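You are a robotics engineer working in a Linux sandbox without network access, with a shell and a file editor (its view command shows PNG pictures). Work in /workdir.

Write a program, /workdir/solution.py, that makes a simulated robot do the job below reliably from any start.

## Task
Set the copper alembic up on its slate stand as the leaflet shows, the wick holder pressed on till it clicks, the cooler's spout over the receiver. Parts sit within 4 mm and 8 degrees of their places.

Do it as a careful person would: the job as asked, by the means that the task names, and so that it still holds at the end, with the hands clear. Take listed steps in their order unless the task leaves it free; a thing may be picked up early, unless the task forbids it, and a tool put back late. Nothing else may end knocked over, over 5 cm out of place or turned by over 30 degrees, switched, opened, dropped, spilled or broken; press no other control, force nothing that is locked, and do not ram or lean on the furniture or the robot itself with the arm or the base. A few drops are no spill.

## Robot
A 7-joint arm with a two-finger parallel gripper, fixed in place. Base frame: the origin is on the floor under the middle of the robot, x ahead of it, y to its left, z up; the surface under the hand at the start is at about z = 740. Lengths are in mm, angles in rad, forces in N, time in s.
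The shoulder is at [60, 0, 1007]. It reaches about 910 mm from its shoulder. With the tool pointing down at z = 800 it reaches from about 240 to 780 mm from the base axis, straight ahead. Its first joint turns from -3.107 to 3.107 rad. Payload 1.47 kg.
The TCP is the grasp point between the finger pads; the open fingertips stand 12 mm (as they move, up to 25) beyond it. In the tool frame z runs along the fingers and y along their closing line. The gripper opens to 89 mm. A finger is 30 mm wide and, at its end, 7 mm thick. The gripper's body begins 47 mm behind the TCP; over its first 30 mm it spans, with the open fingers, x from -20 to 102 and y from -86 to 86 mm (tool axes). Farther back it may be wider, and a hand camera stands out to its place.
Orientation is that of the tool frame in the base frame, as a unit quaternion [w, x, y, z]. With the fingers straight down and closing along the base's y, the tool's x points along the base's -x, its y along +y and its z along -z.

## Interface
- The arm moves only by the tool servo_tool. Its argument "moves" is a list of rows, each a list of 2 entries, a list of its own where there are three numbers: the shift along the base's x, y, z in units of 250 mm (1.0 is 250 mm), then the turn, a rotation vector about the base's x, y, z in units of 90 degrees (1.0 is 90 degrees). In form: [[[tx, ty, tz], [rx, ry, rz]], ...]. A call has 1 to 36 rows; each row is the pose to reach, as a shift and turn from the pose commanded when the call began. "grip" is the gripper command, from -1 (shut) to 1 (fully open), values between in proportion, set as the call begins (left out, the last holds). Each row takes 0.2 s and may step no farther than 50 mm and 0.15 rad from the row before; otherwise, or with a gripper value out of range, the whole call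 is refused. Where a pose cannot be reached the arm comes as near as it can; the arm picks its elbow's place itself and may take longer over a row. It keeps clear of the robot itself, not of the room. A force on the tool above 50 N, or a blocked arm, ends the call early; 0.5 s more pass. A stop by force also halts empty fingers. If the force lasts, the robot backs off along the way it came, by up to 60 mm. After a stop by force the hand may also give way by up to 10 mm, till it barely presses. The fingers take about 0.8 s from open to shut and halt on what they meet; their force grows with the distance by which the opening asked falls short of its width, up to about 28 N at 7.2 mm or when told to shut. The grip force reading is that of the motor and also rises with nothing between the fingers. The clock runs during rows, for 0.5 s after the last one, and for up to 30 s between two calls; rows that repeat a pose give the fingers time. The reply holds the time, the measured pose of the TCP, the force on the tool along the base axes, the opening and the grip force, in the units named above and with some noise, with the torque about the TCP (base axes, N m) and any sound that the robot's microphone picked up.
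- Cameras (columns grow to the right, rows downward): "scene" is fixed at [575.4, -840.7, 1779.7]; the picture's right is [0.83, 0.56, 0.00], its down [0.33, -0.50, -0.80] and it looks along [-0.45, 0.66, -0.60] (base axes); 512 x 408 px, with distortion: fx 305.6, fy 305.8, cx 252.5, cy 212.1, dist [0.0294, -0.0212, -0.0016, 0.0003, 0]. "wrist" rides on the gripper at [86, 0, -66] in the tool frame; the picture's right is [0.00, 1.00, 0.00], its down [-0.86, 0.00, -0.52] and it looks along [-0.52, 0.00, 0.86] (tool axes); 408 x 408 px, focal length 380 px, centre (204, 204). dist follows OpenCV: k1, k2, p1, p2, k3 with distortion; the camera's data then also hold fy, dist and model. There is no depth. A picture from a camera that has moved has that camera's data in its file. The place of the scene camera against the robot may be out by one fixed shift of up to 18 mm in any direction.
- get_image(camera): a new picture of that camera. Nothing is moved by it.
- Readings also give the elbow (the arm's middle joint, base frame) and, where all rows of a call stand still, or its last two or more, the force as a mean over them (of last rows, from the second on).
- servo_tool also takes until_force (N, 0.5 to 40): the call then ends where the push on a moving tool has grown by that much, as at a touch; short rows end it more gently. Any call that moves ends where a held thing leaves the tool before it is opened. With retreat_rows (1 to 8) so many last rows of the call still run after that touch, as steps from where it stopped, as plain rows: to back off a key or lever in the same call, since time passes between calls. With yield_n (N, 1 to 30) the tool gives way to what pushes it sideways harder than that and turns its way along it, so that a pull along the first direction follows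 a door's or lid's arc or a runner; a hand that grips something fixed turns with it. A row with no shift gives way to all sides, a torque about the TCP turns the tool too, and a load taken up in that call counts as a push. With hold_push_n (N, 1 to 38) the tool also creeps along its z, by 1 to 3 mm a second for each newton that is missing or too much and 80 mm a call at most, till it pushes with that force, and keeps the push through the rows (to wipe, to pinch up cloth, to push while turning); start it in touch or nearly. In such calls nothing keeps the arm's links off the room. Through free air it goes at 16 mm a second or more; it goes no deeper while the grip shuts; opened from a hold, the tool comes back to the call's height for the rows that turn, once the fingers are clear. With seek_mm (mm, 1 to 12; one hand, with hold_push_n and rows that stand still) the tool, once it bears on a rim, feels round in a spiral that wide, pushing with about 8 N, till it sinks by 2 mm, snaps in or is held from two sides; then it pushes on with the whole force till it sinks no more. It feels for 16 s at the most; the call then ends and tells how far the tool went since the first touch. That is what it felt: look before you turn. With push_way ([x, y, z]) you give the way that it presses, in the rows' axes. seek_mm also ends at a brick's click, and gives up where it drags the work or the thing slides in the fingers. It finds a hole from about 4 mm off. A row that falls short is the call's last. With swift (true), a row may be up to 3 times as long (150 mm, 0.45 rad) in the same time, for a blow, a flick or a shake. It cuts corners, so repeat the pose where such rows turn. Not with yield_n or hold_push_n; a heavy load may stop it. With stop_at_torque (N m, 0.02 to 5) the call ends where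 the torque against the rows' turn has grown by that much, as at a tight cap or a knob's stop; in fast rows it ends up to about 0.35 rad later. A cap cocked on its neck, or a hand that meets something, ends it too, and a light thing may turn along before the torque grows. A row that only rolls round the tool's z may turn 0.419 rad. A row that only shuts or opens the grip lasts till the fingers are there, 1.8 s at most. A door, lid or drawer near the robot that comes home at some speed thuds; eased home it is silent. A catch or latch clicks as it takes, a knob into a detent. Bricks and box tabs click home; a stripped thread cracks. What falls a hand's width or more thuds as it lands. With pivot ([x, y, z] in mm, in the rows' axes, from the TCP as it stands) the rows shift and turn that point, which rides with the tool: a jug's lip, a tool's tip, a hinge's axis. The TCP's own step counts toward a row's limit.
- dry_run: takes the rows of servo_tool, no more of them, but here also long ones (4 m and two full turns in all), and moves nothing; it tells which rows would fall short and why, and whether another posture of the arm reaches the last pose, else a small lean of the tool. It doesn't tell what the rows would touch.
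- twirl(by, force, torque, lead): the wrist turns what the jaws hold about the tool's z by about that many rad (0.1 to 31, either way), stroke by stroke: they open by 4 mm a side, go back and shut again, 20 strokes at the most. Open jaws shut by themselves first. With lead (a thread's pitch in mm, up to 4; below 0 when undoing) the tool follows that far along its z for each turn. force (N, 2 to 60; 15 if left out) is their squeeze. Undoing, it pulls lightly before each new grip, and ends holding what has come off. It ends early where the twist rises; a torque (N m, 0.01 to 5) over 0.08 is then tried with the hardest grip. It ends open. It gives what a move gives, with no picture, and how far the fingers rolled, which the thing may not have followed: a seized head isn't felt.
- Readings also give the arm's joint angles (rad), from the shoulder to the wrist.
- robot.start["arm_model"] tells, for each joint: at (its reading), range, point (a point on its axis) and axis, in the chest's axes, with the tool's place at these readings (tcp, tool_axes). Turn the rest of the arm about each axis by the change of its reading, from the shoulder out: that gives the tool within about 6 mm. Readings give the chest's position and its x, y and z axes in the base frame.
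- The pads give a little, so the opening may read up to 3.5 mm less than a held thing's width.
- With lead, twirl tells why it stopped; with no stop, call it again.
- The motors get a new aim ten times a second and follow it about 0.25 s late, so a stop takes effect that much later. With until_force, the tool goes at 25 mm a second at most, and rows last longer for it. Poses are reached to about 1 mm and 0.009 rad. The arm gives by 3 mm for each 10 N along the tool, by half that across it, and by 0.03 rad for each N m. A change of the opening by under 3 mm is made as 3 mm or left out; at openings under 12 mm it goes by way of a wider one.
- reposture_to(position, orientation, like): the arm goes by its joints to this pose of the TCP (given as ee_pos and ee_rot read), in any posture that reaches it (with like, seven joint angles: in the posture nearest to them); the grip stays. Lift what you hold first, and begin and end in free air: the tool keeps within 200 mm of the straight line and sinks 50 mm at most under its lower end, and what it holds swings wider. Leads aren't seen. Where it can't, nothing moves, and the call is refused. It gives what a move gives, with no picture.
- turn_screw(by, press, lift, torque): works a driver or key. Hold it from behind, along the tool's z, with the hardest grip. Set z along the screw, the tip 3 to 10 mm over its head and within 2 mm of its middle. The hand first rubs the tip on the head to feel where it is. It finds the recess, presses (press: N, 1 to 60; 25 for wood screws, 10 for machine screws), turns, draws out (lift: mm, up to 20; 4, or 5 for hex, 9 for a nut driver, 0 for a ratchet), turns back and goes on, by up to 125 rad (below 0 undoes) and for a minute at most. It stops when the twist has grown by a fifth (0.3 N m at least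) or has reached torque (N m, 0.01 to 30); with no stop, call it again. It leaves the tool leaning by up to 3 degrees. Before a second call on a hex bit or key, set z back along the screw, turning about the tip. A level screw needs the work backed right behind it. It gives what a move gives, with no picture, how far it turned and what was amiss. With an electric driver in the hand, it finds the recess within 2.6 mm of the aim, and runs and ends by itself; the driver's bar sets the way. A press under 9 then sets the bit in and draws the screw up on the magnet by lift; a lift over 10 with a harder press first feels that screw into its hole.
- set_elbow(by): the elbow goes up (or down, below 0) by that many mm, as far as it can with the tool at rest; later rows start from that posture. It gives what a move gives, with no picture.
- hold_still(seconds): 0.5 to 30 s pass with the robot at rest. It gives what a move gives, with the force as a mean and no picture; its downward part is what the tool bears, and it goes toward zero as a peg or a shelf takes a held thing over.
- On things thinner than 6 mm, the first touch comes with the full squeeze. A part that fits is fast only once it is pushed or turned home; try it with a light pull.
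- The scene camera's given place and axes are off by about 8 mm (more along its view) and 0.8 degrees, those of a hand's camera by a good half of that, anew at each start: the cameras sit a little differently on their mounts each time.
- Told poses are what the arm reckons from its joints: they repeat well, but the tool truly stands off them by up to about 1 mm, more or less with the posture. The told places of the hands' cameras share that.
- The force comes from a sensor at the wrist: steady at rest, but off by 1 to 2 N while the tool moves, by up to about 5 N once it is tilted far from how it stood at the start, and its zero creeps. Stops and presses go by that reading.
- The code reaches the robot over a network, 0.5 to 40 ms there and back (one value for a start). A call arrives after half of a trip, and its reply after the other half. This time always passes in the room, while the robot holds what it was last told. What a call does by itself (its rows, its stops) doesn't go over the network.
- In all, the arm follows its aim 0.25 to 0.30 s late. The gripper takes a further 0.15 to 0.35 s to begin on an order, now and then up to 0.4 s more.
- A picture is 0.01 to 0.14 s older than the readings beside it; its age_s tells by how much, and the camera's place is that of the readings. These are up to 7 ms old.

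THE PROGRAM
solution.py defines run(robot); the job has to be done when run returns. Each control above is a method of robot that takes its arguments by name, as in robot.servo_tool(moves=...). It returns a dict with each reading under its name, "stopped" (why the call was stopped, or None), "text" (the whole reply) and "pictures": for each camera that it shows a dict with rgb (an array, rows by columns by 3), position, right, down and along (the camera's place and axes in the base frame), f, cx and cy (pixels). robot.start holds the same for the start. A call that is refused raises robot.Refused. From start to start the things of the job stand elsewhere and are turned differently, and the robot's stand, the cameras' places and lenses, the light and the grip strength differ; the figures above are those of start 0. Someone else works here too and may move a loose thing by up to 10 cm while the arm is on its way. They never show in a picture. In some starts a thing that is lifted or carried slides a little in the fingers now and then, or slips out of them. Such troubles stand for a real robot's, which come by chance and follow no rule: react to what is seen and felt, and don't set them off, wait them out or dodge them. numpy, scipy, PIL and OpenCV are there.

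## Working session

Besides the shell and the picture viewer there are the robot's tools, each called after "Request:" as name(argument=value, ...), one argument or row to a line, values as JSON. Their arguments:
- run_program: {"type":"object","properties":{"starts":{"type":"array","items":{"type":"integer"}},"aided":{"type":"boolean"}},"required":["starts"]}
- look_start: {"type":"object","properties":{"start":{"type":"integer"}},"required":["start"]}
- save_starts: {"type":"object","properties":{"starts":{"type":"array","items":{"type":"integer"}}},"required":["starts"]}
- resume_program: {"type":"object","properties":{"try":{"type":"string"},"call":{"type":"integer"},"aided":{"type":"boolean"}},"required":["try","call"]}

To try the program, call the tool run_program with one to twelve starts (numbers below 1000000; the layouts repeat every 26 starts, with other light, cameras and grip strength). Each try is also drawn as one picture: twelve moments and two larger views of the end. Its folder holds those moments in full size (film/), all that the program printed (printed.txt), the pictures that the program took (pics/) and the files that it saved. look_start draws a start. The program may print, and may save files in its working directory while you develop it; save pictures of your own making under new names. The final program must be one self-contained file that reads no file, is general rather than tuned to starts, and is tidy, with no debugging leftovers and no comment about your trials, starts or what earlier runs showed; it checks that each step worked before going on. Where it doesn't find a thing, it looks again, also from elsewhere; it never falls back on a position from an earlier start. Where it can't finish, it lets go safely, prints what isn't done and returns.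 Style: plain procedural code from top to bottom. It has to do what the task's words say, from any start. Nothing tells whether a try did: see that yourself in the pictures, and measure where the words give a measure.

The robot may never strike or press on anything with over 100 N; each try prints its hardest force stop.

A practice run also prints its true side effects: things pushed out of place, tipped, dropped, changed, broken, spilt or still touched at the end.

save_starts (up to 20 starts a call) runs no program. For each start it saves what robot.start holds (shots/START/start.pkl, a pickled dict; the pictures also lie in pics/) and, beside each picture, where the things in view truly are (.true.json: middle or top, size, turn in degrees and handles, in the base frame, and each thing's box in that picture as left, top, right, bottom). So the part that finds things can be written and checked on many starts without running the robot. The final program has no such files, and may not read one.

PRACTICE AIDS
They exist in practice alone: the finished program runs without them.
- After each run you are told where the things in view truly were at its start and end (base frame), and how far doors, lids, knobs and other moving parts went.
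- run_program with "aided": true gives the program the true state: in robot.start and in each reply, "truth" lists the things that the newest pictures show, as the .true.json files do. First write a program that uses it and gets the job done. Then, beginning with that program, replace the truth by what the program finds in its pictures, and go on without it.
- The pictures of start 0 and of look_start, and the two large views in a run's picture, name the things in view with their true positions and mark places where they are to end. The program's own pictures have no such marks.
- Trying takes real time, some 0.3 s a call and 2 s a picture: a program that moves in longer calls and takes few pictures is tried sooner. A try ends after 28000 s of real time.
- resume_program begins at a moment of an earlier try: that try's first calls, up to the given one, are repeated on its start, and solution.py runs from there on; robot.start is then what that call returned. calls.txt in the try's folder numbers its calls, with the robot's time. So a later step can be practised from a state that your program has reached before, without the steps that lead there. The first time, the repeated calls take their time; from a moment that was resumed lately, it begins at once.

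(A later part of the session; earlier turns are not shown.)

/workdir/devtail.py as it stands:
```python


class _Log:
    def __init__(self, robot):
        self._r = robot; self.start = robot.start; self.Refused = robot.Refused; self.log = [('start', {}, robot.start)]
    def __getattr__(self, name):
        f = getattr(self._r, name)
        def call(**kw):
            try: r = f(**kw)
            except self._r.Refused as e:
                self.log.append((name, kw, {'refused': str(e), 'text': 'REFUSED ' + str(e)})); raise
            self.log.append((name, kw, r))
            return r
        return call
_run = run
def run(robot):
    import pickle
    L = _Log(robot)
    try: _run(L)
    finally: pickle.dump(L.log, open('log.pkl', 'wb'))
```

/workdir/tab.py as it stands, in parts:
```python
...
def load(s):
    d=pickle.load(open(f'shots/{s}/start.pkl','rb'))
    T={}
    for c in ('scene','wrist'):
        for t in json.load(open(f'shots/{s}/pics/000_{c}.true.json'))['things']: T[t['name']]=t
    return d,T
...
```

```bash
cd /workdir; python3 - <<'E'
import pickle,cv2,numpy as np
from scipy.spatial.transform import Rotation as Rot
L=pickle.load(open('runs/007_start0/log.pkl','rb'))+pickle.load(open('runs/008_start0/log.pkl','rb'))
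ims=[]
for n,k,r in L:
    if r.get('name')=='hand':
        c=r['pictures']['scene']; a=r['at']; q=a['ee_rot']; R=Rot.from_quat(q[1:]+q[:1]).as_matrix(); p=np.array(a['ee_pos'])
        side=0 if abs(R[:,0]@c['along'])<0.5 else 1
        zz,xx=np.meshgrid(np.arange(-340,60,.5),np.arange(140,-110,-.5))
        X=p+zz[...,None]*R[:,2]+xx[...,None]*R[:,side]
        d=X-c['position']; z=d@c['along']; u=d@c['right']/z; v=d@c['down']/z; r2=u*u+v*v; k=1+c['dist'][0]*r2+c['dist'][1]*r2*r2
        im=cv2.remap(c['rgb'][:,:,::-1],(c['cx']+c['f']*u*k).astype('f4'),(c['cy']+c['fy']*v*k).astype('f4'),cv2.INTER_CUBIC)
        im=(255*(im/255)**0.7).astype('u1')
        for t in range(-300,60,50):
            for s in range(-100,140,50): cv2.drawMarker(im,(int((t+340)*2),int((140-s)*2)),(0,0,255) if t or s else (0,255,0),0,8)
        ims.append(im)
print(len(ims))
cv2.imwrite('v/a.png',np.vstack([np.hstack([ims[i],ims[i+3]]) for i in (0,2)]))
E
```

```text
6
```

View /workdir/v/a.png

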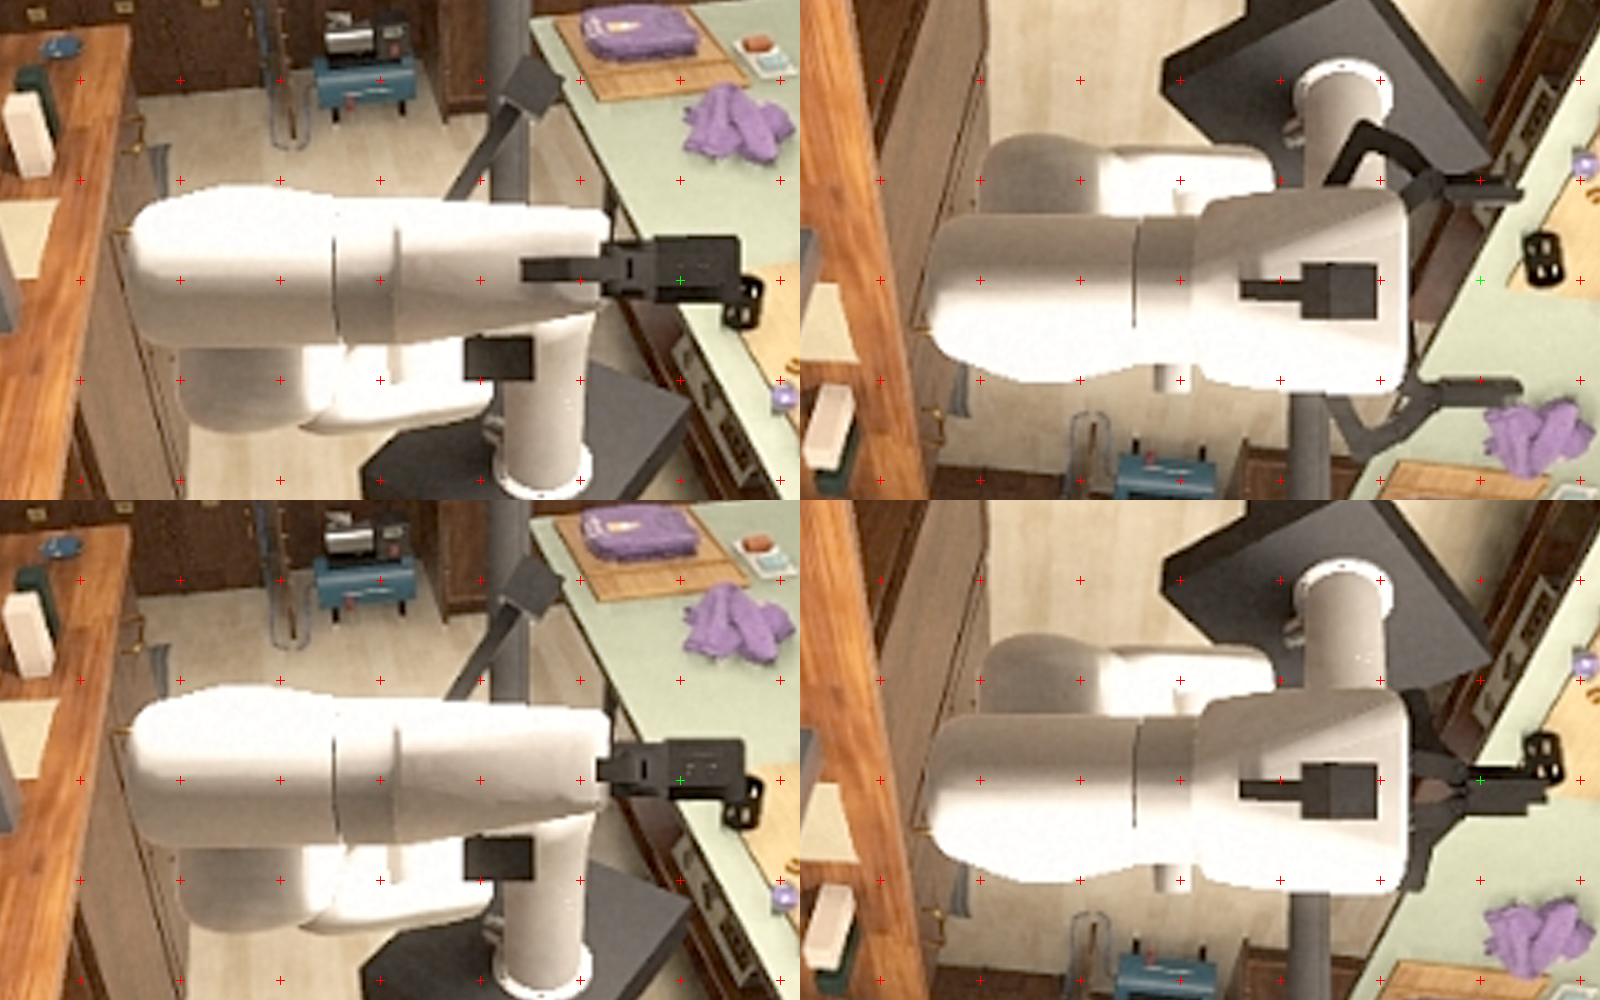

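```bash
mkdir -p /workdir/src; cd /workdir; cat > src/10_head.py <<'E'
"""Sets the copper alembic up on its slate stand, part by part, in the order of the leaflet.

Everything is found with the wrist camera by fitting the parts' known shapes to the edges in
its pictures. Lengths are in mm; poses are 4 x 4 matrices in the base frame.
"""
from types import SimpleNamespace

import cv2
import numpy as np
from scipy import ndimage
from scipy.spatial.transform import Rotation

UP = np.array([0.0, 0.0, 1.0])
TABLE_Z = 740.0
BOARD_THICKNESS = 12.0
FULL_OPENING = 88.8

job = SimpleNamespace()


class Trouble(Exception):
    """A step did not work out; the message says which."""


# ---------------------------------------------------------------- poses

def unit(v):
    return v / (np.linalg.norm(v, axis=-1, keepdims=True) + 1e-12)


def pose(place=(0, 0, 0), turn=(0, 0, 0)):
    """Pose, or stack of poses, from places and rotation vectors."""
    place, turn = np.broadcast_arrays(np.asarray(place, float), np.asarray(turn, float))
    T = np.zeros(place.shape[:-1] + (4, 4))
    T[..., :3, :3] = Rotation.from_rotvec(turn.reshape(-1, 3).copy()).as_matrix().reshape(T[..., :3, :3].shape)
    T[..., :3, 3] = place
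    T[..., 3, 3] = 1
    return T


def carry(T, points):
    """Points of a frame, expressed in the frame that T is given in."""
    points = np.asarray(points, float)
    moved = points @ np.swapaxes(T[..., :3, :3], -1, -2)
    return moved + (T[..., :3, 3] if points.ndim == 1 or T.ndim == 2 else T[..., None, :3, 3])


def shifted(T, by):
    T = T.copy()
    T[..., :3, 3] += by
    return T


def nudged(T, step, pivot):
    """T shifted by step[:3] and turned by step[3:] about the pivot."""
    return pose(pivot + step[:3], step[3:]) @ shifted(T, -pivot)


def turn_between(A, B):
    """Rotation vector, in base axes, that takes pose A's axes to B's."""
    return Rotation.from_matrix(B[..., :3, :3] @ np.swapaxes(A[..., :3, :3], -1, -2)).as_rotvec()


def angle_between(a, b):
    return np.arccos(np.clip((unit(a) * unit(b)).sum(-1), -1, 1))


def tilt_of(T):
    return np.degrees(angle_between(T[..., :3, 2], UP))


def heading_of(T):
    return np.arctan2(T[..., 1, 0], T[..., 0, 0])


def leaning(lean, heading):
    """Rotation vectors that tip the vertical by lean toward the compass direction heading."""
    lean, heading = np.broadcast_arrays(lean, heading)
    return np.stack([-np.sin(heading) * lean, np.cos(heading) * lean, 0.0 * lean], -1)


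def combinations(*ranges):
    return [a.ravel() for a in np.meshgrid(*ranges, indexing="ij")]


E
cat > src/40_arm.py <<'E'
# ---------------------------------------------------------------- arm and hand geometry

def arm_frames(q):
    """Tool pose, joint axes and joint points for each row of joint angles."""
    arm = job.arm
    R = np.tile(job.chest[:3, :3], (len(q), 1, 1))
    t = np.tile(job.chest[:3, 3], (len(q), 1))
    axes, points = np.zeros((2, len(q), 7, 3))
    for j in range(7):
        K = np.cross(np.eye(3), arm.axis[j])
        angle = (q[:, j] - arm.at[j])[:, None, None]
        axes[:, j], points[:, j] = R @ arm.axis[j], R @ arm.point[j] + t
        R = R @ (np.eye(3) + np.sin(angle) * K + (1 - np.cos(angle)) * (K @ K))
        t = points[:, j] - R @ arm.point[j]
    T = np.tile(np.eye(4), (len(q), 1, 1))
    T[:, :3, :3], T[:, :3, 3] = R @ arm.tool_axes.T, R @ arm.tcp + t
    return T, axes, points


def solve_arm(tools, near=None):
    """Joint angles for tool poses, elbow up or close to near, and whether each pose is reached."""
    goal, along = tools[:, :3, 3], tools[:, :3, 2]
    low, high = job.arm.range.T + [[0.1], [-0.1]]
    low[3] = STRAIGHT_ELBOW
    if near is None:
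        wrist = goal - 200 * along - job.shoulder
        q = np.tile([0, 0.1, 0, 1.9, 0, 1.1, 0], (len(tools), 1))
        q[:, 0] = np.arctan2(wrist[:, 1], wrist[:, 0])
    else:
        q = np.broadcast_to(near, (len(tools), 7)).copy()
    rounds = 24 if near is None else 10
    for k in range(rounds):
        T, axes, points = arm_frames(q)
        z = T[:, :3, 2]
        error = np.c_[(goal - T[:, :3, 3]) / 300, np.cross(z, along)]
        swing = axes - (axes * z[:, None]).sum(2, keepdims=True) * z[:, None]
        J = np.concatenate([np.cross(axes, T[:, None, :3, 3] - points) / 300, swing], 2)
        Jt = J.transpose(0, 2, 1)
        pull = -q * [0, 0, 0.4, 0, 0.1, 0, 0] * (near is None and k < rounds - 6)
        rest = error[..., None] - Jt @ pull[..., None]
        step = pull + (J @ np.linalg.solve(Jt @ J + 1e-3 * np.eye(6), rest))[..., 0]
        step *= np.minimum(1, 0.4 / (np.abs(step).max(1, keepdims=True) + 1e-9))
        q[:, :6] = np.clip(q + step, low, high)[:, :6]
    T = arm_frames(q)[0]
    x = tools[:, :3, 0]
    q[:, 6] += np.arctan2((x * T[:, :3, 1]).sum(1), (x * T[:, :3, 0]).sum(1))
    miss = np.linalg.norm(goal - T[:, :3, 3], axis=1) + 200 * angle_between(T[:, :3, 2], along)
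    reached = (miss < 1.5) & (np.abs(q[:, 6]) < high[6] - 0.1)
    q[:, 6] = np.clip(q[:, 6], low[6], high[6])
    return q, reached


def fingertip(opening):
    """How far the fingertips stand beyond the TCP; the fingers swing on 55 mm links."""
    return np.sqrt(55.0 ** 2 - (opening / 2 - 8.9) ** 2) - 30


def hand_balls(opening):
    """Balls (x, y, z, radius) in the tool frame that fill the fingers, and the rest of the hand."""
    tip, half = fingertip(opening), opening / 2
    fingers = [(x, half + 3.5, tip - back, 3.5) for x in (-12, -6, 0, 6, 12) for back in (3.5, 9, 16, 24, 32)]
    fingers += [(x, half + 7, tip - back, 6.5) for x in (-9, 0, 9) for back in (17, 27, 37)]
    fingers += [(x, half + 9, tip - 50, 10) for x in (-6, 6)]
    fingers += [(0, half + 22, tip - 62, 10), (0, half + 33, tip - 75, 10), (0, half + 22, tip - 88, 10)]
    fingers += [(0, half / 2 + 12, tip / 2 - 52, 10)]
    fingers += [(x, -y, z, r) for x, y, z, r in fingers]
    body = [(x, y, -58, 11) for x in (-11, 11) for y in (-40, -20, 0, 20, 40)]
    body += [(0, y, z, r) for z, r, wide in ((-80, 28, 24), (-110, 34, 14)) for y in (-wide, wide)]
    body += [(0, 0, z, 43) for z in (-145, -180, -215, -248)]
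    body += [(93, 0, -83, 24), (68, 0, -100, 12), (48, 0, -114, 12)]
    return np.array(fingers), np.array(body, float)


def distance_to(points, obstacles):
    """Distance from each point to the table or the nearest obstacle."""
    flat = points.reshape(-1, 3)
    nearest = flat[:, 2] - TABLE_Z
    for kind, T, size in obstacles:
        local = (flat - T[:3, 3]) @ T[:3, :3]
        if kind == "ball":
            distance = np.linalg.norm(local, axis=1) - size[0]
        else:
            if kind == "rod":
                local = np.c_[np.hypot(local[:, 0], local[:, 1]), local[:, 2]]
            over = np.abs(local) - size
            outside = np.maximum(over, 0)
            distance = np.sqrt((outside * outside).sum(1)) + np.minimum(over.max(1), 0)
        nearest = np.minimum(nearest, distance)
    return nearest.reshape(points.shape[:-1])


def ball_room(tools, balls, obstacles):
    return (distance_to(carry(tools, balls[:, :3]), obstacles) - balls[:, 3]).min(1)


def hand_room(tools, opening, obstacles):
    """Smallest gap between the hand and the obstacles; the hand's body keeps a margin of its own."""
    fingers, body = hand_balls(opening)
    return ball_room(tools, np.r_[fingers, body + [0, 0, 0, 3]], obstacles)


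def arm_room(q, obstacles):
    """Smallest gap between the arm's links and the obstacles, less a margin for the elbow's freedom."""
    _, axes, points = arm_frames(q)
    wrist, elbow = points[:, 4], points[:, 3]
    bend = wrist - 190 * axes[:, 4]
    links = [wrist, (2 * wrist + bend) / 3, (wrist + 2 * bend) / 3, bend, (bend + elbow) / 2, elbow,
             (elbow + job.shoulder) / 2, wrist + 30 * axes[:, 5], wrist - 30 * axes[:, 5]]
    return distance_to(np.stack(links, 1), obstacles).min(1) - 65


def clear_of_robot(tools):
    """Whether the hand keeps away from the robot's own column."""
    points = carry(tools, [(0, 0, 0), (93, 0, -83), (0, 0, -120), (0, 0, -248)])
    return np.linalg.norm((points - job.shoulder)[..., :2], axis=2).min(1) > 165


E
cat > src/45_move.py <<'E'
# ---------------------------------------------------------------- moving

def take_readings(reply):
    w, x, y, z = reply["ee_rot"]
    job.tool = pose(reply["ee_pos"], Rotation.from_quat([x, y, z, w]).as_rotvec())
    job.q = np.array(reply["joint angles"], float)
    job.opening = reply["opening"]
    job.force = np.array(reply["wrist_force"], float)
    return reply


def servo(poses, **options):
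    """One call that leads the tool through the poses, reckoned from where it is measured to be."""
    shifts = (poses[:, :3, 3] - job.tool[:3, 3]) / 250
    turns = turn_between(job.tool, poses) / (np.pi / 2)
    moves = [[s.tolist(), t.tolist()] for s, t in zip(shifts, turns)]
    return take_readings(job.robot.servo_tool(moves=moves, **options))


def straight(start, end, stride=40.0):
    """Poses along the straight way from start to end, one for each row."""
    shift, turn = end[:3, 3] - start[:3, 3], turn_between(start, end)
    count = int(np.clip(np.ceil(max(np.linalg.norm(shift) / stride, np.linalg.norm(turn) / 0.12)), 1, 34))
    share = np.arange(1, count + 1)[:, None] / count
    return pose(start[:3, 3] + share * shift, share * turn) @ shifted(start, -start[:3, 3])


def glide(goal, stride=40.0, **options):
    return servo(straight(job.tool, goal, stride), **options)


def off_by(goal):
    return np.linalg.norm(goal[:3, 3] - job.tool[:3, 3]) + 100 * np.linalg.norm(turn_between(job.tool, goal))


def grip_value(opening):
    return float(np.clip(2 * opening / FULL_OPENING - 1, -1, 1))


def set_opening(opening):
    return take_readings(job.robot.servo_tool(moves=[[[0, 0, 0], [0, 0, 0]]], grip=grip_value(opening)))


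def joint_path(corners):
    """Joint angles along straight joint moves through the corners, a row's length apart."""
    path = [corners[0][None]]
    for a, b in zip(corners, corners[1:]):
        T = arm_frames(np.linspace(a, b, 13))[0]
        shift = np.linalg.norm(np.diff(T[:, :3, 3], axis=0), axis=1).max()
        turn = np.linalg.norm(turn_between(T[:-1], T[1:]), axis=1).max()
        count = int(np.ceil(12 * max(shift / 36, turn / 0.125, 1e-3)))
        path.append(np.linspace(a, b, count + 1)[1:])
    return np.concatenate(path)


def path_is_free(path, obstacles):
    """Whether hand, load and arm keep their distance; near its ends a path may be as close as they are."""
    path = np.r_[path, (path[1:] + path[:-1]) / 2]
    tools = arm_frames(path)[0]
    room = np.minimum(hand_room(tools, job.opening, obstacles), arm_room(path, obstacles) + 20)
    if job.held:
        room = np.minimum(room, ball_room(tools @ job.in_hand, MODELS[job.held].balls, obstacles))
    needed = np.full(len(path), 25.0)
    for end in (0, len(path) // 2):
        away = np.linalg.norm(tools[:, :3, 3] - tools[end, :3, 3], axis=1)
        needed = np.minimum(needed, room[end] - 2 + 0.15 * away)
    return (room >= needed).all() and clear_of_robot(tools).sum() >= len(path) - 2


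def route(goal_q):
    """The shortest free one of some joint paths that rise, cross over and come down; or None."""
    obstacles = obstacles_without(job.held)
    ends = np.stack([job.q, goal_q])
    tools = arm_frames(ends)[0]
    outward = unit((tools[:, :3, 3] - job.shoulder) * [1, 1, 0])
    paths = [joint_path(ends)]
    for height in (0, 35, 70, 120, 180, 250, 330):
        rise = tools[:, 2, 3].max() + height - tools[:, 2, 3]
        above = solve_arm(shifted(tools, rise[:, None] * UP), ends)[0]
        paths.append(joint_path([job.q, above[0], above[1], goal_q]))
        for inward in (90, 200):
            drawn_in = solve_arm(shifted(tools, rise[:, None] * UP - inward * outward), above)[0]
            paths.append(joint_path([job.q, above[0], drawn_in[0], drawn_in[1], above[1], goal_q]))
            paths.append(joint_path([job.q, drawn_in[0], drawn_in[1], goal_q]))

    def length(path):
        places = arm_frames(path)[0][:, :3, 3]
        return np.linalg.norm(np.diff(places, axis=0), axis=1).sum() + places[:, 2].max()

    for path in sorted(paths, key=length):
        if path_is_free(path, obstacles):
            return path
    return None


def follow(poses):
    """Runs through the poses in as few calls as the rows' limits allow; False if a call was cut short."""
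    while len(poses):
        poses = np.r_[straight(job.tool, poses[0]), poses[1:]]
        turns = np.linalg.norm(turn_between(job.tool, poses), axis=1)
        count = min(36, int(np.argmax(np.r_[turns > 2.6, True])))
        reply = servo(poses[:count])
        if reply["stopped"] or off_by(poses[count - 1]) > 8:
            return False
        poses = poses[count:]
    return True


def travel(goal, goal_q):
    """Goes to a tool pose through free air; tells whether it got there."""
    for _ in range(3):
        path = route(goal_q)
        if path is None:
            return False
        poses = arm_frames(path[1:])[0]
        poses[-1] = goal
        if follow(poses):
            return True
        if not still_held():
            return False
    return False


E
cat > /tmp/t.py <<'E'
import pickle,numpy as np,time
src=open('src/10_head.py').read()+'STRAIGHT_ELBOW=0.55\n'+open('src/40_arm.py').read()
exec(src)
d=pickle.load(open('shots/0/start.pkl','rb'))
job.arm=SimpleNamespace(**{k:np.array(v,float) for k,v in d['arm_model'].items()}); job.arm.axis=unit(job.arm.axis)
job.chest=pose(d['chest position']); job.shoulder=carry(job.chest,job.arm.point[0])
L=pickle.load(open('runs/007_start0/log.pkl','rb'))
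e=[]
for n,k,r in L:
    if 'ee_pos' in r: e.append(arm_frames(np.array([r['joint angles']]))[0][0,:3,3]-r['ee_pos'])
print(np.abs(e).max(0))
for q4 in np.arange(0,1,.1):
    T,a,p=arm_frames(np.array([[0,0,0,q4,0,0,0]])); print(round(q4,2),np.linalg.norm(p[0,4]-job.shoulder).round(1),end='; ')
rng=np.random.default_rng(0); n=1000
tools=pose(np.c_[rng.uniform(300,700,n),rng.uniform(0,500,n),rng.uniform(780,1000,n)],leaning(rng.uniform(0,1.5,n),rng.uniform(0,6.3,n)))@pose(turn=np.c_[0*np.ones(n),np.zeros(n),rng.uniform(0,6.3,n)])@pose(turn=[np.pi,0,0])
t=time.time(); q,ok=solve_arm(tools); print(time.time()-t,ok.mean(),np.abs(q[ok]).mean(0),np.abs(q[ok]).max(0))
w=tools[:,:3,3]-247*tools[:,:3,2]-job.shoulder; dd=np.linalg.norm(w,axis=1)
for a in range(150,800,50): m=(dd>a)&(dd<a+50); print(a,m.sum(),ok[m].mean().round(2))
E
python3 /tmp/t.py
```

```text
[0.99909677 1.01413627 1.17123532]
0.0 635.9; 0.1 641.5; 0.2 645.6; 0.3 648.0; 0.4 648.8; 0.5 648.0; 0.6 645.6; 0.7 641.5; 0.8 635.9; 0.9 628.7; 0.0681922435760498 0.718 [0.51051045 0.4601715  0.06095284 1.91238781 0.61790175 1.14376851
 1.44735499] [2.07569478 1.92458    1.81601196 3.0589156  2.7880043  2.44851859
 2.8542816 ]
150 7 0.29
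200 13 0.77
250 28 0.96
300 37 0.89
350 65 0.89
400 98 0.91
450 111 0.87
500 127 0.91
550 111 0.87
600 106 0.9
650 91 0.85
700 77 0.23
750 46 0.0
```

```bash
cd /workdir; sed -i 's/^FULL_OPENING = 88.8/FULL_OPENING = 88.8\nSTRAIGHT_ELBOW = 0.6/' src/10_head.py
cat > collect_body.py <<'E'
def still_held(): return True
def obstacles_without(name): return [o for n,o in job.obs if n!=name]
def take_picture(tag):
    r=job.robot.get_image(camera='wrist'); r['name']=tag; r['tool']=job.tool.copy(); return r
def look_at(point, distance, heading, slant=32.0, name=None):
    wished = carry(pose(turn=leaning(np.radians(slant), heading)), UP)
    slants, headings, rolls, scales = combinations(np.radians([slant, 18, 48]), heading + np.radians(np.arange(0, 360, 30)),
                                                   np.radians(np.arange(0, 360, 45)), [1, 1.3, 1.7])
    cameras = pose(point, leaning(slants, headings)) @ pose((scales * distance)[:, None] * UP, (headings + rolls + np.pi/2)[:, None] * UP) @ pose(turn=[np.pi, 0, 0])
    tools = cameras @ np.linalg.inv(job.mount)
    q, reached = solve_arm(tools)
    cost = (2 * angle_between(-cameras[:, :3, 2], wished) + 2.5 * (scales - 1) + 0.5 * angle_between(-tools[:, :3, 2], UP)
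            + 0.12 * np.abs(q - job.q).sum(1))
    best = [i for i in np.argsort(cost) if reached[i]][:200]
    obstacles = obstacles_without(None)
    free = (hand_room(tools[best], job.opening, obstacles) > 25) & (arm_room(q[best], obstacles) > 10) & clear_of_robot(tools[best])
    for i in np.array(best)[free][:4]:
        if travel(tools[i], q[i]):
            print(name,np.round(q[i],2),np.round(job.q-q[i],2),round(off_by(tools[i]),1),round(cost[i],2))
            return take_picture(name)
        print('travel failed',name,np.round(q[i],2),job.q)
def run(robot):
    job.robot=robot; d=robot.start; take_readings(d); job.held=None
    job.arm=SimpleNamespace(**{k:np.array(v,float) for k,v in d['arm_model'].items()}); job.arm.axis=unit(job.arm.axis)
    job.chest=pose(d['chest position']); job.shoulder=carry(job.chest,job.arm.point[0])
    c=d['pictures']['wrist']; C=np.eye(4); C[:3,:3]=Rotation.from_matrix(np.c_[c['right'],c['down'],c['along']]).as_matrix(); C[:3,3]=c['position']
    job.mount=np.linalg.inv(job.tool)@C
    T={t['name'].split()[-1]:t for t in d['truth']}
    B=pose(np.array(T['pipe']['centre'])*[1,1,0]+[-78,-70,752],[0,0,-np.pi/4])
    job.obs=[('b',('box',B,np.array([480,260,105.]))),('l',('box',B@pose([0,400,0]),np.array([330,130,260.]))),('p',('box',B@pose([5,105,0]),np.array([80,15,130.])))]
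    for a in (-0.5,0,0.5):
        look_at(np.array([60+560*np.cos(.75+a),560*np.sin(.75+a),752]),560,.75+a+np.pi,20,'sweep')
    for k,u in enumerate((330,110,-110,-330)):
        for h in (-135,-15,105)[::1 if k%2 else -1]:
            r=look_at(carry(B,[u,15,15]),400,np.radians(h),28,'survey')
            if r:
                for t in r['truth']: T[t['name'].split()[-1]]=t
    for h in (0,120,240): look_at(carry(B,[0,10,40]),270,np.radians(h),32,'stand')
    job.obs=job.obs[1:]+[(n,('ball',pose(t['centre']),[np.linalg.norm(t['size'][1:])/2])) for n,t in T.items() if n not in('stand','board','leaflet','pipe')]+[('s',('box',B@pose([0,10,0]),np.array([140,55,100.])))]
    for n,t in T.items():
        if t['tilt']:
            c=np.array(t['centre']); a=np.arctan2(c[1],c[0]-60)+np.pi
            for h,s in ((0,10),(-1.3,32),(1.3,32)): look_at(c,150+t['size'][2]/2,a+h,s,n)
E
cat src/10_head.py src/40_arm.py src/45_move.py collect_body.py devtail.py > solution.py
```

```text
(no output)
```

Request:
run_program(
  starts=[6,21],
  aided=true,
)

```text
start 6: the program ran to its end; ended at 119 s after 53 calls; force stops 0; side effects: none; picture: runs/009_start6/film.png
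truly, at the start (base frame, mm): glass spirit burner middle [365.0, 260.0, 768.0], turned 179.0 degrees; slotted iron stove middle [261.0, 410.0, 784.0], turned -45.0 degrees; round copper boiler middle [186.0, 530.0, 793.0], turned -82.0 degrees; copper herb column middle [415.0, 578.0, 781.0], turned 11.0 degrees; packed herb insert middle [260.0, 296.0, 759.0], turned -44.0 degrees; copper onion dome middle [338.0, 636.0, 785.0], turned -31.0 degrees; blue banded receiver middle [460.0, 212.0, 777.0], turned -103.0 degrees; spouted copper cooler middle [553.0, 101.0, 789.0], turned 87.0 degrees; copper cooling coil middle [717.0, -14.0, 764.0], turned 40.0 degrees; swan neck pipe middle [544.0, 410.0, 817.0], turned -45.0 degrees
truly, at the end (base frame, mm): glass spirit burner middle [365.0, 260.0, 768.0], turned 179.0 degrees; slotted iron stove middle [261.0, 410.0, 784.0], turned -45.0 degrees; round copper boiler middle [186.0, 530.0, 793.0], turned -82.0 degrees; copper herb column middle [415.0, 578.0, 781.0], turned 11.0 degrees; copper onion dome middle [338.0, 636.0, 785.0], turned -31.0 degrees; spouted copper cooler middle [553.0, 101.0, 789.0], turned 87.0 degrees; copper cooling coil middle [717.0, -14.0, 764.0], turned 40.0 degrees; swan neck pipe middle [544.0, 410.0, 817.0], turned -45.0 degrees; slate alembic stand middle [474.0, 347.0, 801.0], turned -45.0 degrees; alembic parts board middle [467.0, 340.0, 789.0], turned -45.0 degrees
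sweep [-0.03  0.01  0.    1.4   0.36  1.87 -2.62] [ 1.78 -0.4  -1.4   0.02 -0.36 -0.07  0.31] 0.6 0.79
sweep [ 0.47  0.01  0.    1.4   0.36  1.87 -2.62] [ 1.32  0.05 -1.37 -0.01  0.05  0.02 -0.04] 1.2 0.65
sweep [ 0.97  0.01  0.    1.4   0.36  1.87 -2.62] [ 1.02  0.01 -1.04  0.    0.01  0.   -0.01] 0.2 0.47
survey [ 0.41  0.25 -0.01  1.63 -0.16  0.9  -0.67] [ 1.01  0.43 -1.37 -0.03  0.87  0.15 -0.51] 1.5 0.98
survey [-0.    0.46  0.03  1.28  0.21  1.08  0.01] [ 0.74  0.33 -1.29 -0.06  0.85  0.31 -0.35] 1.1 1.33
survey [ 0.09  0.4  -0.    1.27 -0.03  1.51  2.44] [ 0.79  0.54 -1.59 -0.06  0.97  0.31 -0.5 ] 1.8 0.79
survey [ 0.45 -0.01  0.    1.8  -0.02  1.4   2.81] [ 1.21  1.04 -1.95 -0.08  0.93  0.44 -0.71] 1.0 0.73
survey [ 0.41  0.64 -0.    0.91 -0.03  1.54  0.67] [ 0.48  0.24 -1.17 -0.05  0.82  0.16 -0.31] 1.2 0.88
survey [ 0.65  0.42  0.01  1.26  0.05  1.44 -1.18] [ 0.59  0.15 -0.9  -0.02  0.44  0.09 -0.24] 1.2 0.61
survey [ 1.02  0.48  0.    1.18  0.04  1.45 -0.81] [ 0.55  0.14 -0.89 -0.01  0.47  0.08 -0.24] 2.1 0.32
survey [ 0.76  0.41 -0.    1.27 -0.05  1.43  1.02] [ 0.76  0.34 -1.29 -0.03  0.74  0.16 -0.4 ] 2.1 0.6
survey [ 0.7  -0.23 -0.02  2.11  0.4   1.24 -2.69] [ 0.85 -0.11 -0.75  0.01 -0.24 -0.06  0.2 ] 1.2 1.14
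survey [ 1.34  0.18  0.    1.57  0.03  1.43 -2.59] [ 0.39  0.02 -0.45 -0.    0.08  0.   -0.06] 1.7 0.33
survey [ 1.12  0.58 -0.01  1.01 -0.05  1.54  1.38] [ 0.52  0.21 -1.05 -0.03  0.67  0.11 -0.29] 0.9 0.78
survey [ 1.26  0.51  0.02  1.14  0.12  1.3  -0.58] [ 0.44  0.1  -0.73 -0.03  0.43  0.09 -0.2 ] 1.2 0.99
stand [0.63 0.41 0.   1.53 0.01 1.21 0.63] [ 0.8   0.29 -1.14 -0.04  0.63  0.16 -0.37] 1.6 0.55
stand [ 0.81  0.28 -0.    1.72 -0.01  1.15 -1.28] [ 0.66  0.1  -0.78 -0.02  0.29  0.04 -0.2 ] 1.4 0.59
stand [0.65 0.06 0.   2.01 0.01 1.06 2.74] [ 1.32  0.75 -1.67 -0.07  0.82  0.32 -0.59] 1.9 0.83
insert [ 1.09  0.15 -0.01  2.22 -0.16  1.11  2.82] [ 1.22  0.33 -1.28 -0.01  0.47  0.03 -0.39] 0.8 1.02
insert [ 1.   -0.18  0.    2.63 -0.02  0.68 -1.8 ] [ 1.23 -0.33 -1.24 -0.04 -0.67  0.17  0.51] 1.0 1.05
insert [ 0.95 -0.17 -0.    2.62  0.02  0.69  1.8 ] [ 0.56 -0.03 -0.57 -0.   -0.17  0.    0.13] 1.1 0.83
coil [ 0.21  0.41 -0.13  1.99 -1.09  0.45  1.88] [ 0.4   0.06 -0.44  0.03  0.3  -0.13 -0.18] 1.2 0.84
coil [ 0.18  0.39 -0.11  2.05 -1.49  0.33  1.05] [ 0.42  0.06 -0.47  0.02  0.17 -0.17 -0.06] 1.1 0.66
coil [-0.09  0.41  0.03  1.96  0.12  0.37  1.02] [ 0.01 -0.   -0.01 -0.    0.01  0.   -0.  ] 1.3 0.58

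start 21: the program crashed; ended at 72 s after 37 calls; force stops 0; side effects: none; picture: runs/009_start21/film.png
truly, at the start (base frame, mm): glass spirit burner middle [478.0, 163.0, 768.0], turned -108.0 degrees; slotted iron stove middle [372.0, 209.0, 779.0], turned 11.0 degrees; round copper boiler middle [290.0, 477.0, 793.0], turned 88.0 degrees; copper herb column middle [399.0, 407.0, 781.0], turned -45.0 degrees; packed herb insert middle [459.0, 572.0, 771.0], turned -123.0 degrees; copper onion dome middle [384.0, 528.0, 785.0], turned -45.0 degrees; blue banded receiver middle [532.0, 94.0, 777.0], turned 82.0 degrees; spouted copper cooler middle [747.0, 149.0, 789.0], turned 50.0 degrees; copper cooling coil middle [806.0, 92.0, 804.0], turned 73.0 degrees; swan neck pipe middle [615.0, 340.0, 817.0], turned -45.0 degrees; brass wick holder middle [642.0, 399.0, 751.0], turned -49.0 degrees; slate alembic stand middle [544.0, 276.0, 801.0], turned -45.0 degrees
truly, at the end (base frame, mm): glass spirit burner middle [478.0, 163.0, 768.0], turned -108.0 degrees; slotted iron stove middle [372.0, 209.0, 779.0], turned 11.0 degrees; round copper boiler middle [290.0, 477.0, 793.0], turned 88.0 degrees; copper herb column middle [399.0, 407.0, 781.0], turned -45.0 degrees; copper onion dome middle [384.0, 528.0, 785.0], turned -45.0 degrees; blue banded receiver middle [532.0, 94.0, 777.0], turned 82.0 degrees; spouted copper cooler middle [747.0, 149.0, 789.0], turned 50.0 degrees; copper cooling coil middle [806.0, 92.0, 804.0], turned 73.0 degrees; swan neck pipe middle [615.0, 340.0, 817.0], turned -45.0 degrees; brass wick holder middle [642.0, 399.0, 751.0], turned -49.0 degrees; slate alembic stand middle [544.0, 276.0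, 801.0], turned -45.0 degrees; alembic parts board middle [537.0, 269.0, 789.0], turned -45.0 degrees; alembic leaflet middle [743.0, 537.0, 873.0], turned -54.0 degrees
1.91  0.62  1.53 -2.13] [ 0.74 -0.1  -0.54  0.02 -0.25 -0.13  0.2 ] 0.9 0.58
sweep [ 0.35 -0.34 -0.05  1.91  0.62  1.53 -2.13] [ 0.46 -0.04 -0.34  0.02 -0.14 -0.08  0.11] 1.1 0.5
sweep [ 0.85 -0.34 -0.05  1.91  0.62  1.53 -2.13] [ 0.2  -0.01 -0.15 -0.   -0.06 -0.03  0.04] 2.2 0.41
survey [ 0.25  0.42 -0.01  1.39 -0.08  0.95 -0.86] [ 0.37  0.04 -0.49  0.01  0.28  0.   -0.15] 1.7 0.76
survey [-0.04  0.55  0.    1.15  0.03  1.05  0.54] [ 0.45  0.11 -0.75 -0.03  0.51  0.08 -0.22] 1.3 1.44
survey [ 0.06  0.24 -0.02  1.63 -0.26  0.97  1.83] [ 0.96  0.27 -1.22  0.    0.63  0.02 -0.39] 1.6 0.73
survey [ 0.27  0.14 -0.    1.63 -0.03  1.43  2.63] [ 1.1   0.31 -1.38 -0.03  0.43  0.08 -0.31] 1.4 0.56
survey [ 0.35  0.46 -0.02  1.22 -0.13  1.28  0.63] [ 0.5   0.11 -0.76 -0.01  0.42  0.02 -0.23] 1.2 1.09
survey [ 0.49  0.53  0.01  1.09  0.05  1.51 -1.34] [ 0.2   0.02 -0.32  0.    0.17  0.01 -0.08] 1.6 0.45
survey [ 0.86  0.41  0.    1.27  0.04  1.43 -0.98] [ 0.19  0.01 -0.26 -0.    0.11  0.01 -0.06] 1.1 0.21
survey [ 0.6   0.46 -0.    1.2  -0.04  1.44  0.86] [ 0.44  0.07 -0.67 -0.    0.33  0.02 -0.18] 1.4 0.38
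survey [ 0.94 -0.21  0.02  2.08 -0.4   1.28  2.75] [ 0.73 -0.05 -0.64 -0.02 -0.15  0.07  0.12] 1.4 0.83
survey [ 1.62 -0.02  0.    2.   -0.72  1.38  2.77] [ 0.25 -0.   -0.24  0.   -0.01  0.01  0.  ] 1.2 0.51
survey [ 0.96  0.45 -0.01  1.21 -0.05  1.46  1.23] [ 0.27  0.02 -0.38  0.01  0.17 -0.01 -0.09] 2.6 0.59
survey [ 1.2   0.72  0.    0.79  0.03  1.59 -0.62] [-0.   -0.    0.    0.   -0.01  0.   -0.  ] 2.3 0.4
stand [0.47 0.49 0.   1.41 0.   1.26 0.47] [ 0.31  0.03 -0.42  0.    0.22  0.01 -0.13] 1.0 0.37
stand [ 0.63  0.31 -0.    1.67 -0.01  1.16 -1.46] [ 0.07  0.   -0.09  0.    0.03 -0.   -0.03] 1.5 0.39
stand [0.46 0.14 0.   1.91 0.01 1.08 2.55] [ 0.57  0.02 -0.6   0.    0.1  -0.   -0.08] 1.2 0.59
Traceback (most recent call last):
  File "solution.py", line 388, in run
    try: _run(L)
         ~~~~^^^
  File "solution.py", line 365, in run
    job.obs=job.obs[1:]+[(n,('ball',pose(t['centre']),[np.linalg.norm(t['size'][1:])/2])) for n,t in T.items() if n not in('stand','board','leaflet','pipe')]+[('s',('box',B@pose([0,10,0]),np.array([140,55,100.])))]
                                                                      ~^^^^^^^^
KeyError: 'size'
```

```bash
cd /workdir; python3 - <<'E'
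s=open('src/45_move.py').read()
a=s.index('def route(goal_q)')
s=s[:a]+'''def route(goal_q):
    """Corners of the shortest free one of some joint paths that rise, cross over and come down; or None."""
    obstacles = obstacles_without(job.held)
    ends = np.stack([job.q, goal_q])
    tools = arm_frames(ends)[0]
    outward = unit((tools[:, :3, 3] - job.shoulder) * [1, 1, 0])
    routes = [list(ends)]
    for height in (0, 35, 70, 120, 180, 250, 330):
        rise = tools[:, 2, 3].max() + height - tools[:, 2, 3]
        above = solve_arm(shifted(tools, rise[:, None] * UP), ends)[0]
        routes.append([job.q, above[0], above[1], goal_q])
        for inward in (90, 200):
            drawn_in = solve_arm(shifted(tools, rise[:, None] * UP - inward * outward), above)[0]
            routes.append([job.q, above[0], drawn_in[0], drawn_in[1], above[1], goal_q])
            routes.append([job.q, drawn_in[0], drawn_in[1], goal_q])
    paths = [joint_path(corners) for corners in routes]
    places = [arm_frames(path)[0][:, :3, 3] for path in paths]
    lengths = [np.linalg.norm(np.diff(p, axis=0), axis=1).sum() + p[:, 2].max() for p in places]
    for i in np.argsort(lengths):
        if path_is_free(paths[i], obstacles):
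            return routes[i]
    return None


def swing_to(goal, goal_q):
    """Moves by the joints to a pose, or along the same way by rows where that is refused."""
    x, y, z, w = Rotation.from_matrix(goal[:3, :3]).as_quat().tolist()
    try:
        reply = take_readings(job.robot.reposture_to(position=goal[:3, 3].tolist(), orientation=[w, x, y, z],
                                                     like=goal_q.tolist()))
    except job.robot.Refused:
        poses = arm_frames(joint_path([job.q, goal_q])[1:])[0]
        poses[-1] = goal
        for rows in np.array_split(poses, 1 + len(poses) // 16):
            reply = servo(np.r_[straight(job.tool, rows[0]), rows[1:]][:36])
            if reply["stopped"] or off_by(rows[-1]) > 8:
                return False
    return not reply["stopped"] and off_by(goal) < 8


def travel(goal, goal_q):
    """Goes to a tool pose through free air; tells whether it got there."""
    for _ in range(2):
        corners = route(goal_q)
        if corners is None:
            return False
        stops = [corners[0]]
        for corner in corners[1:]:
            change = np.abs(corner - stops[-1])
            if change.max() > 0.03:
                stops.extend(np.linspace(stops[-1], corner, 2 + int(change[:6].max() / 1.1))[1:])
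        legs = [(arm_frames(q[None])[0][0], q) for q in stops[1:-1]] + [(goal, goal_q)]
        if all(swing_to(*leg) and still_held() for leg in legs):
            return True
        if not still_held():
            return False
    return False


'''
open('src/45_move.py','w').write(s)
s=open('collect_body.py').read()
s=s.replace("for t in r['truth']: T[t['name'].split()[-1]]=t","for t in r['truth']:\n                    if 'size' in t: T[t['name'].split()[-1]]=t\n                    elif t['name'].split()[-1] not in T: print(t)")
s=s.replace("T={t['name'].split()[-1]:t for t in d['truth']}","T={t['name'].split()[-1]:t for t in d['truth'] if 'size' in t}")
s=s.replace("print(name,np.round(q[i],2),np.round(job.q-q[i],2),round(off_by(tools[i]),1),round(cost[i],2))","print(name,np.abs(job.q-q[i]).max().round(2),round(off_by(tools[i]),1),round(cost[i],2),end='; ')")
open('collect_body.py','w').write(s)
E
cat src/10_head.py src/40_arm.py src/45_move.py collect_body.py devtail.py > solution.py; python3 -c "
import pickle
L=pickle.load(open('runs/009_start21/log.pkl','rb'))
print({str(t) for n,k,r in L for t in r.get('truth',[]) if 'size' not in t})"
```

```text
{"{'name': 'purple t-shirt', 'centre': [58.0, 853.0, 766.0], 'corners': [[115.0, 959.0, 743.0], [-56.0, 949.0, 748.0], [-6.0, 742.0, 746.0], [158.0, 764.0, 769.0]], 'top_z': 820.0, 'own_corners': [[35.0, 798.0, 746.0], [21.0, 850.0, 742.0], [89.0, 836.0, 741.0], [-46.0, 956.0, 747.0]], 'lies_open': 0.2, 'neck': [59.0, 908.0, 742.0]}"}
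```

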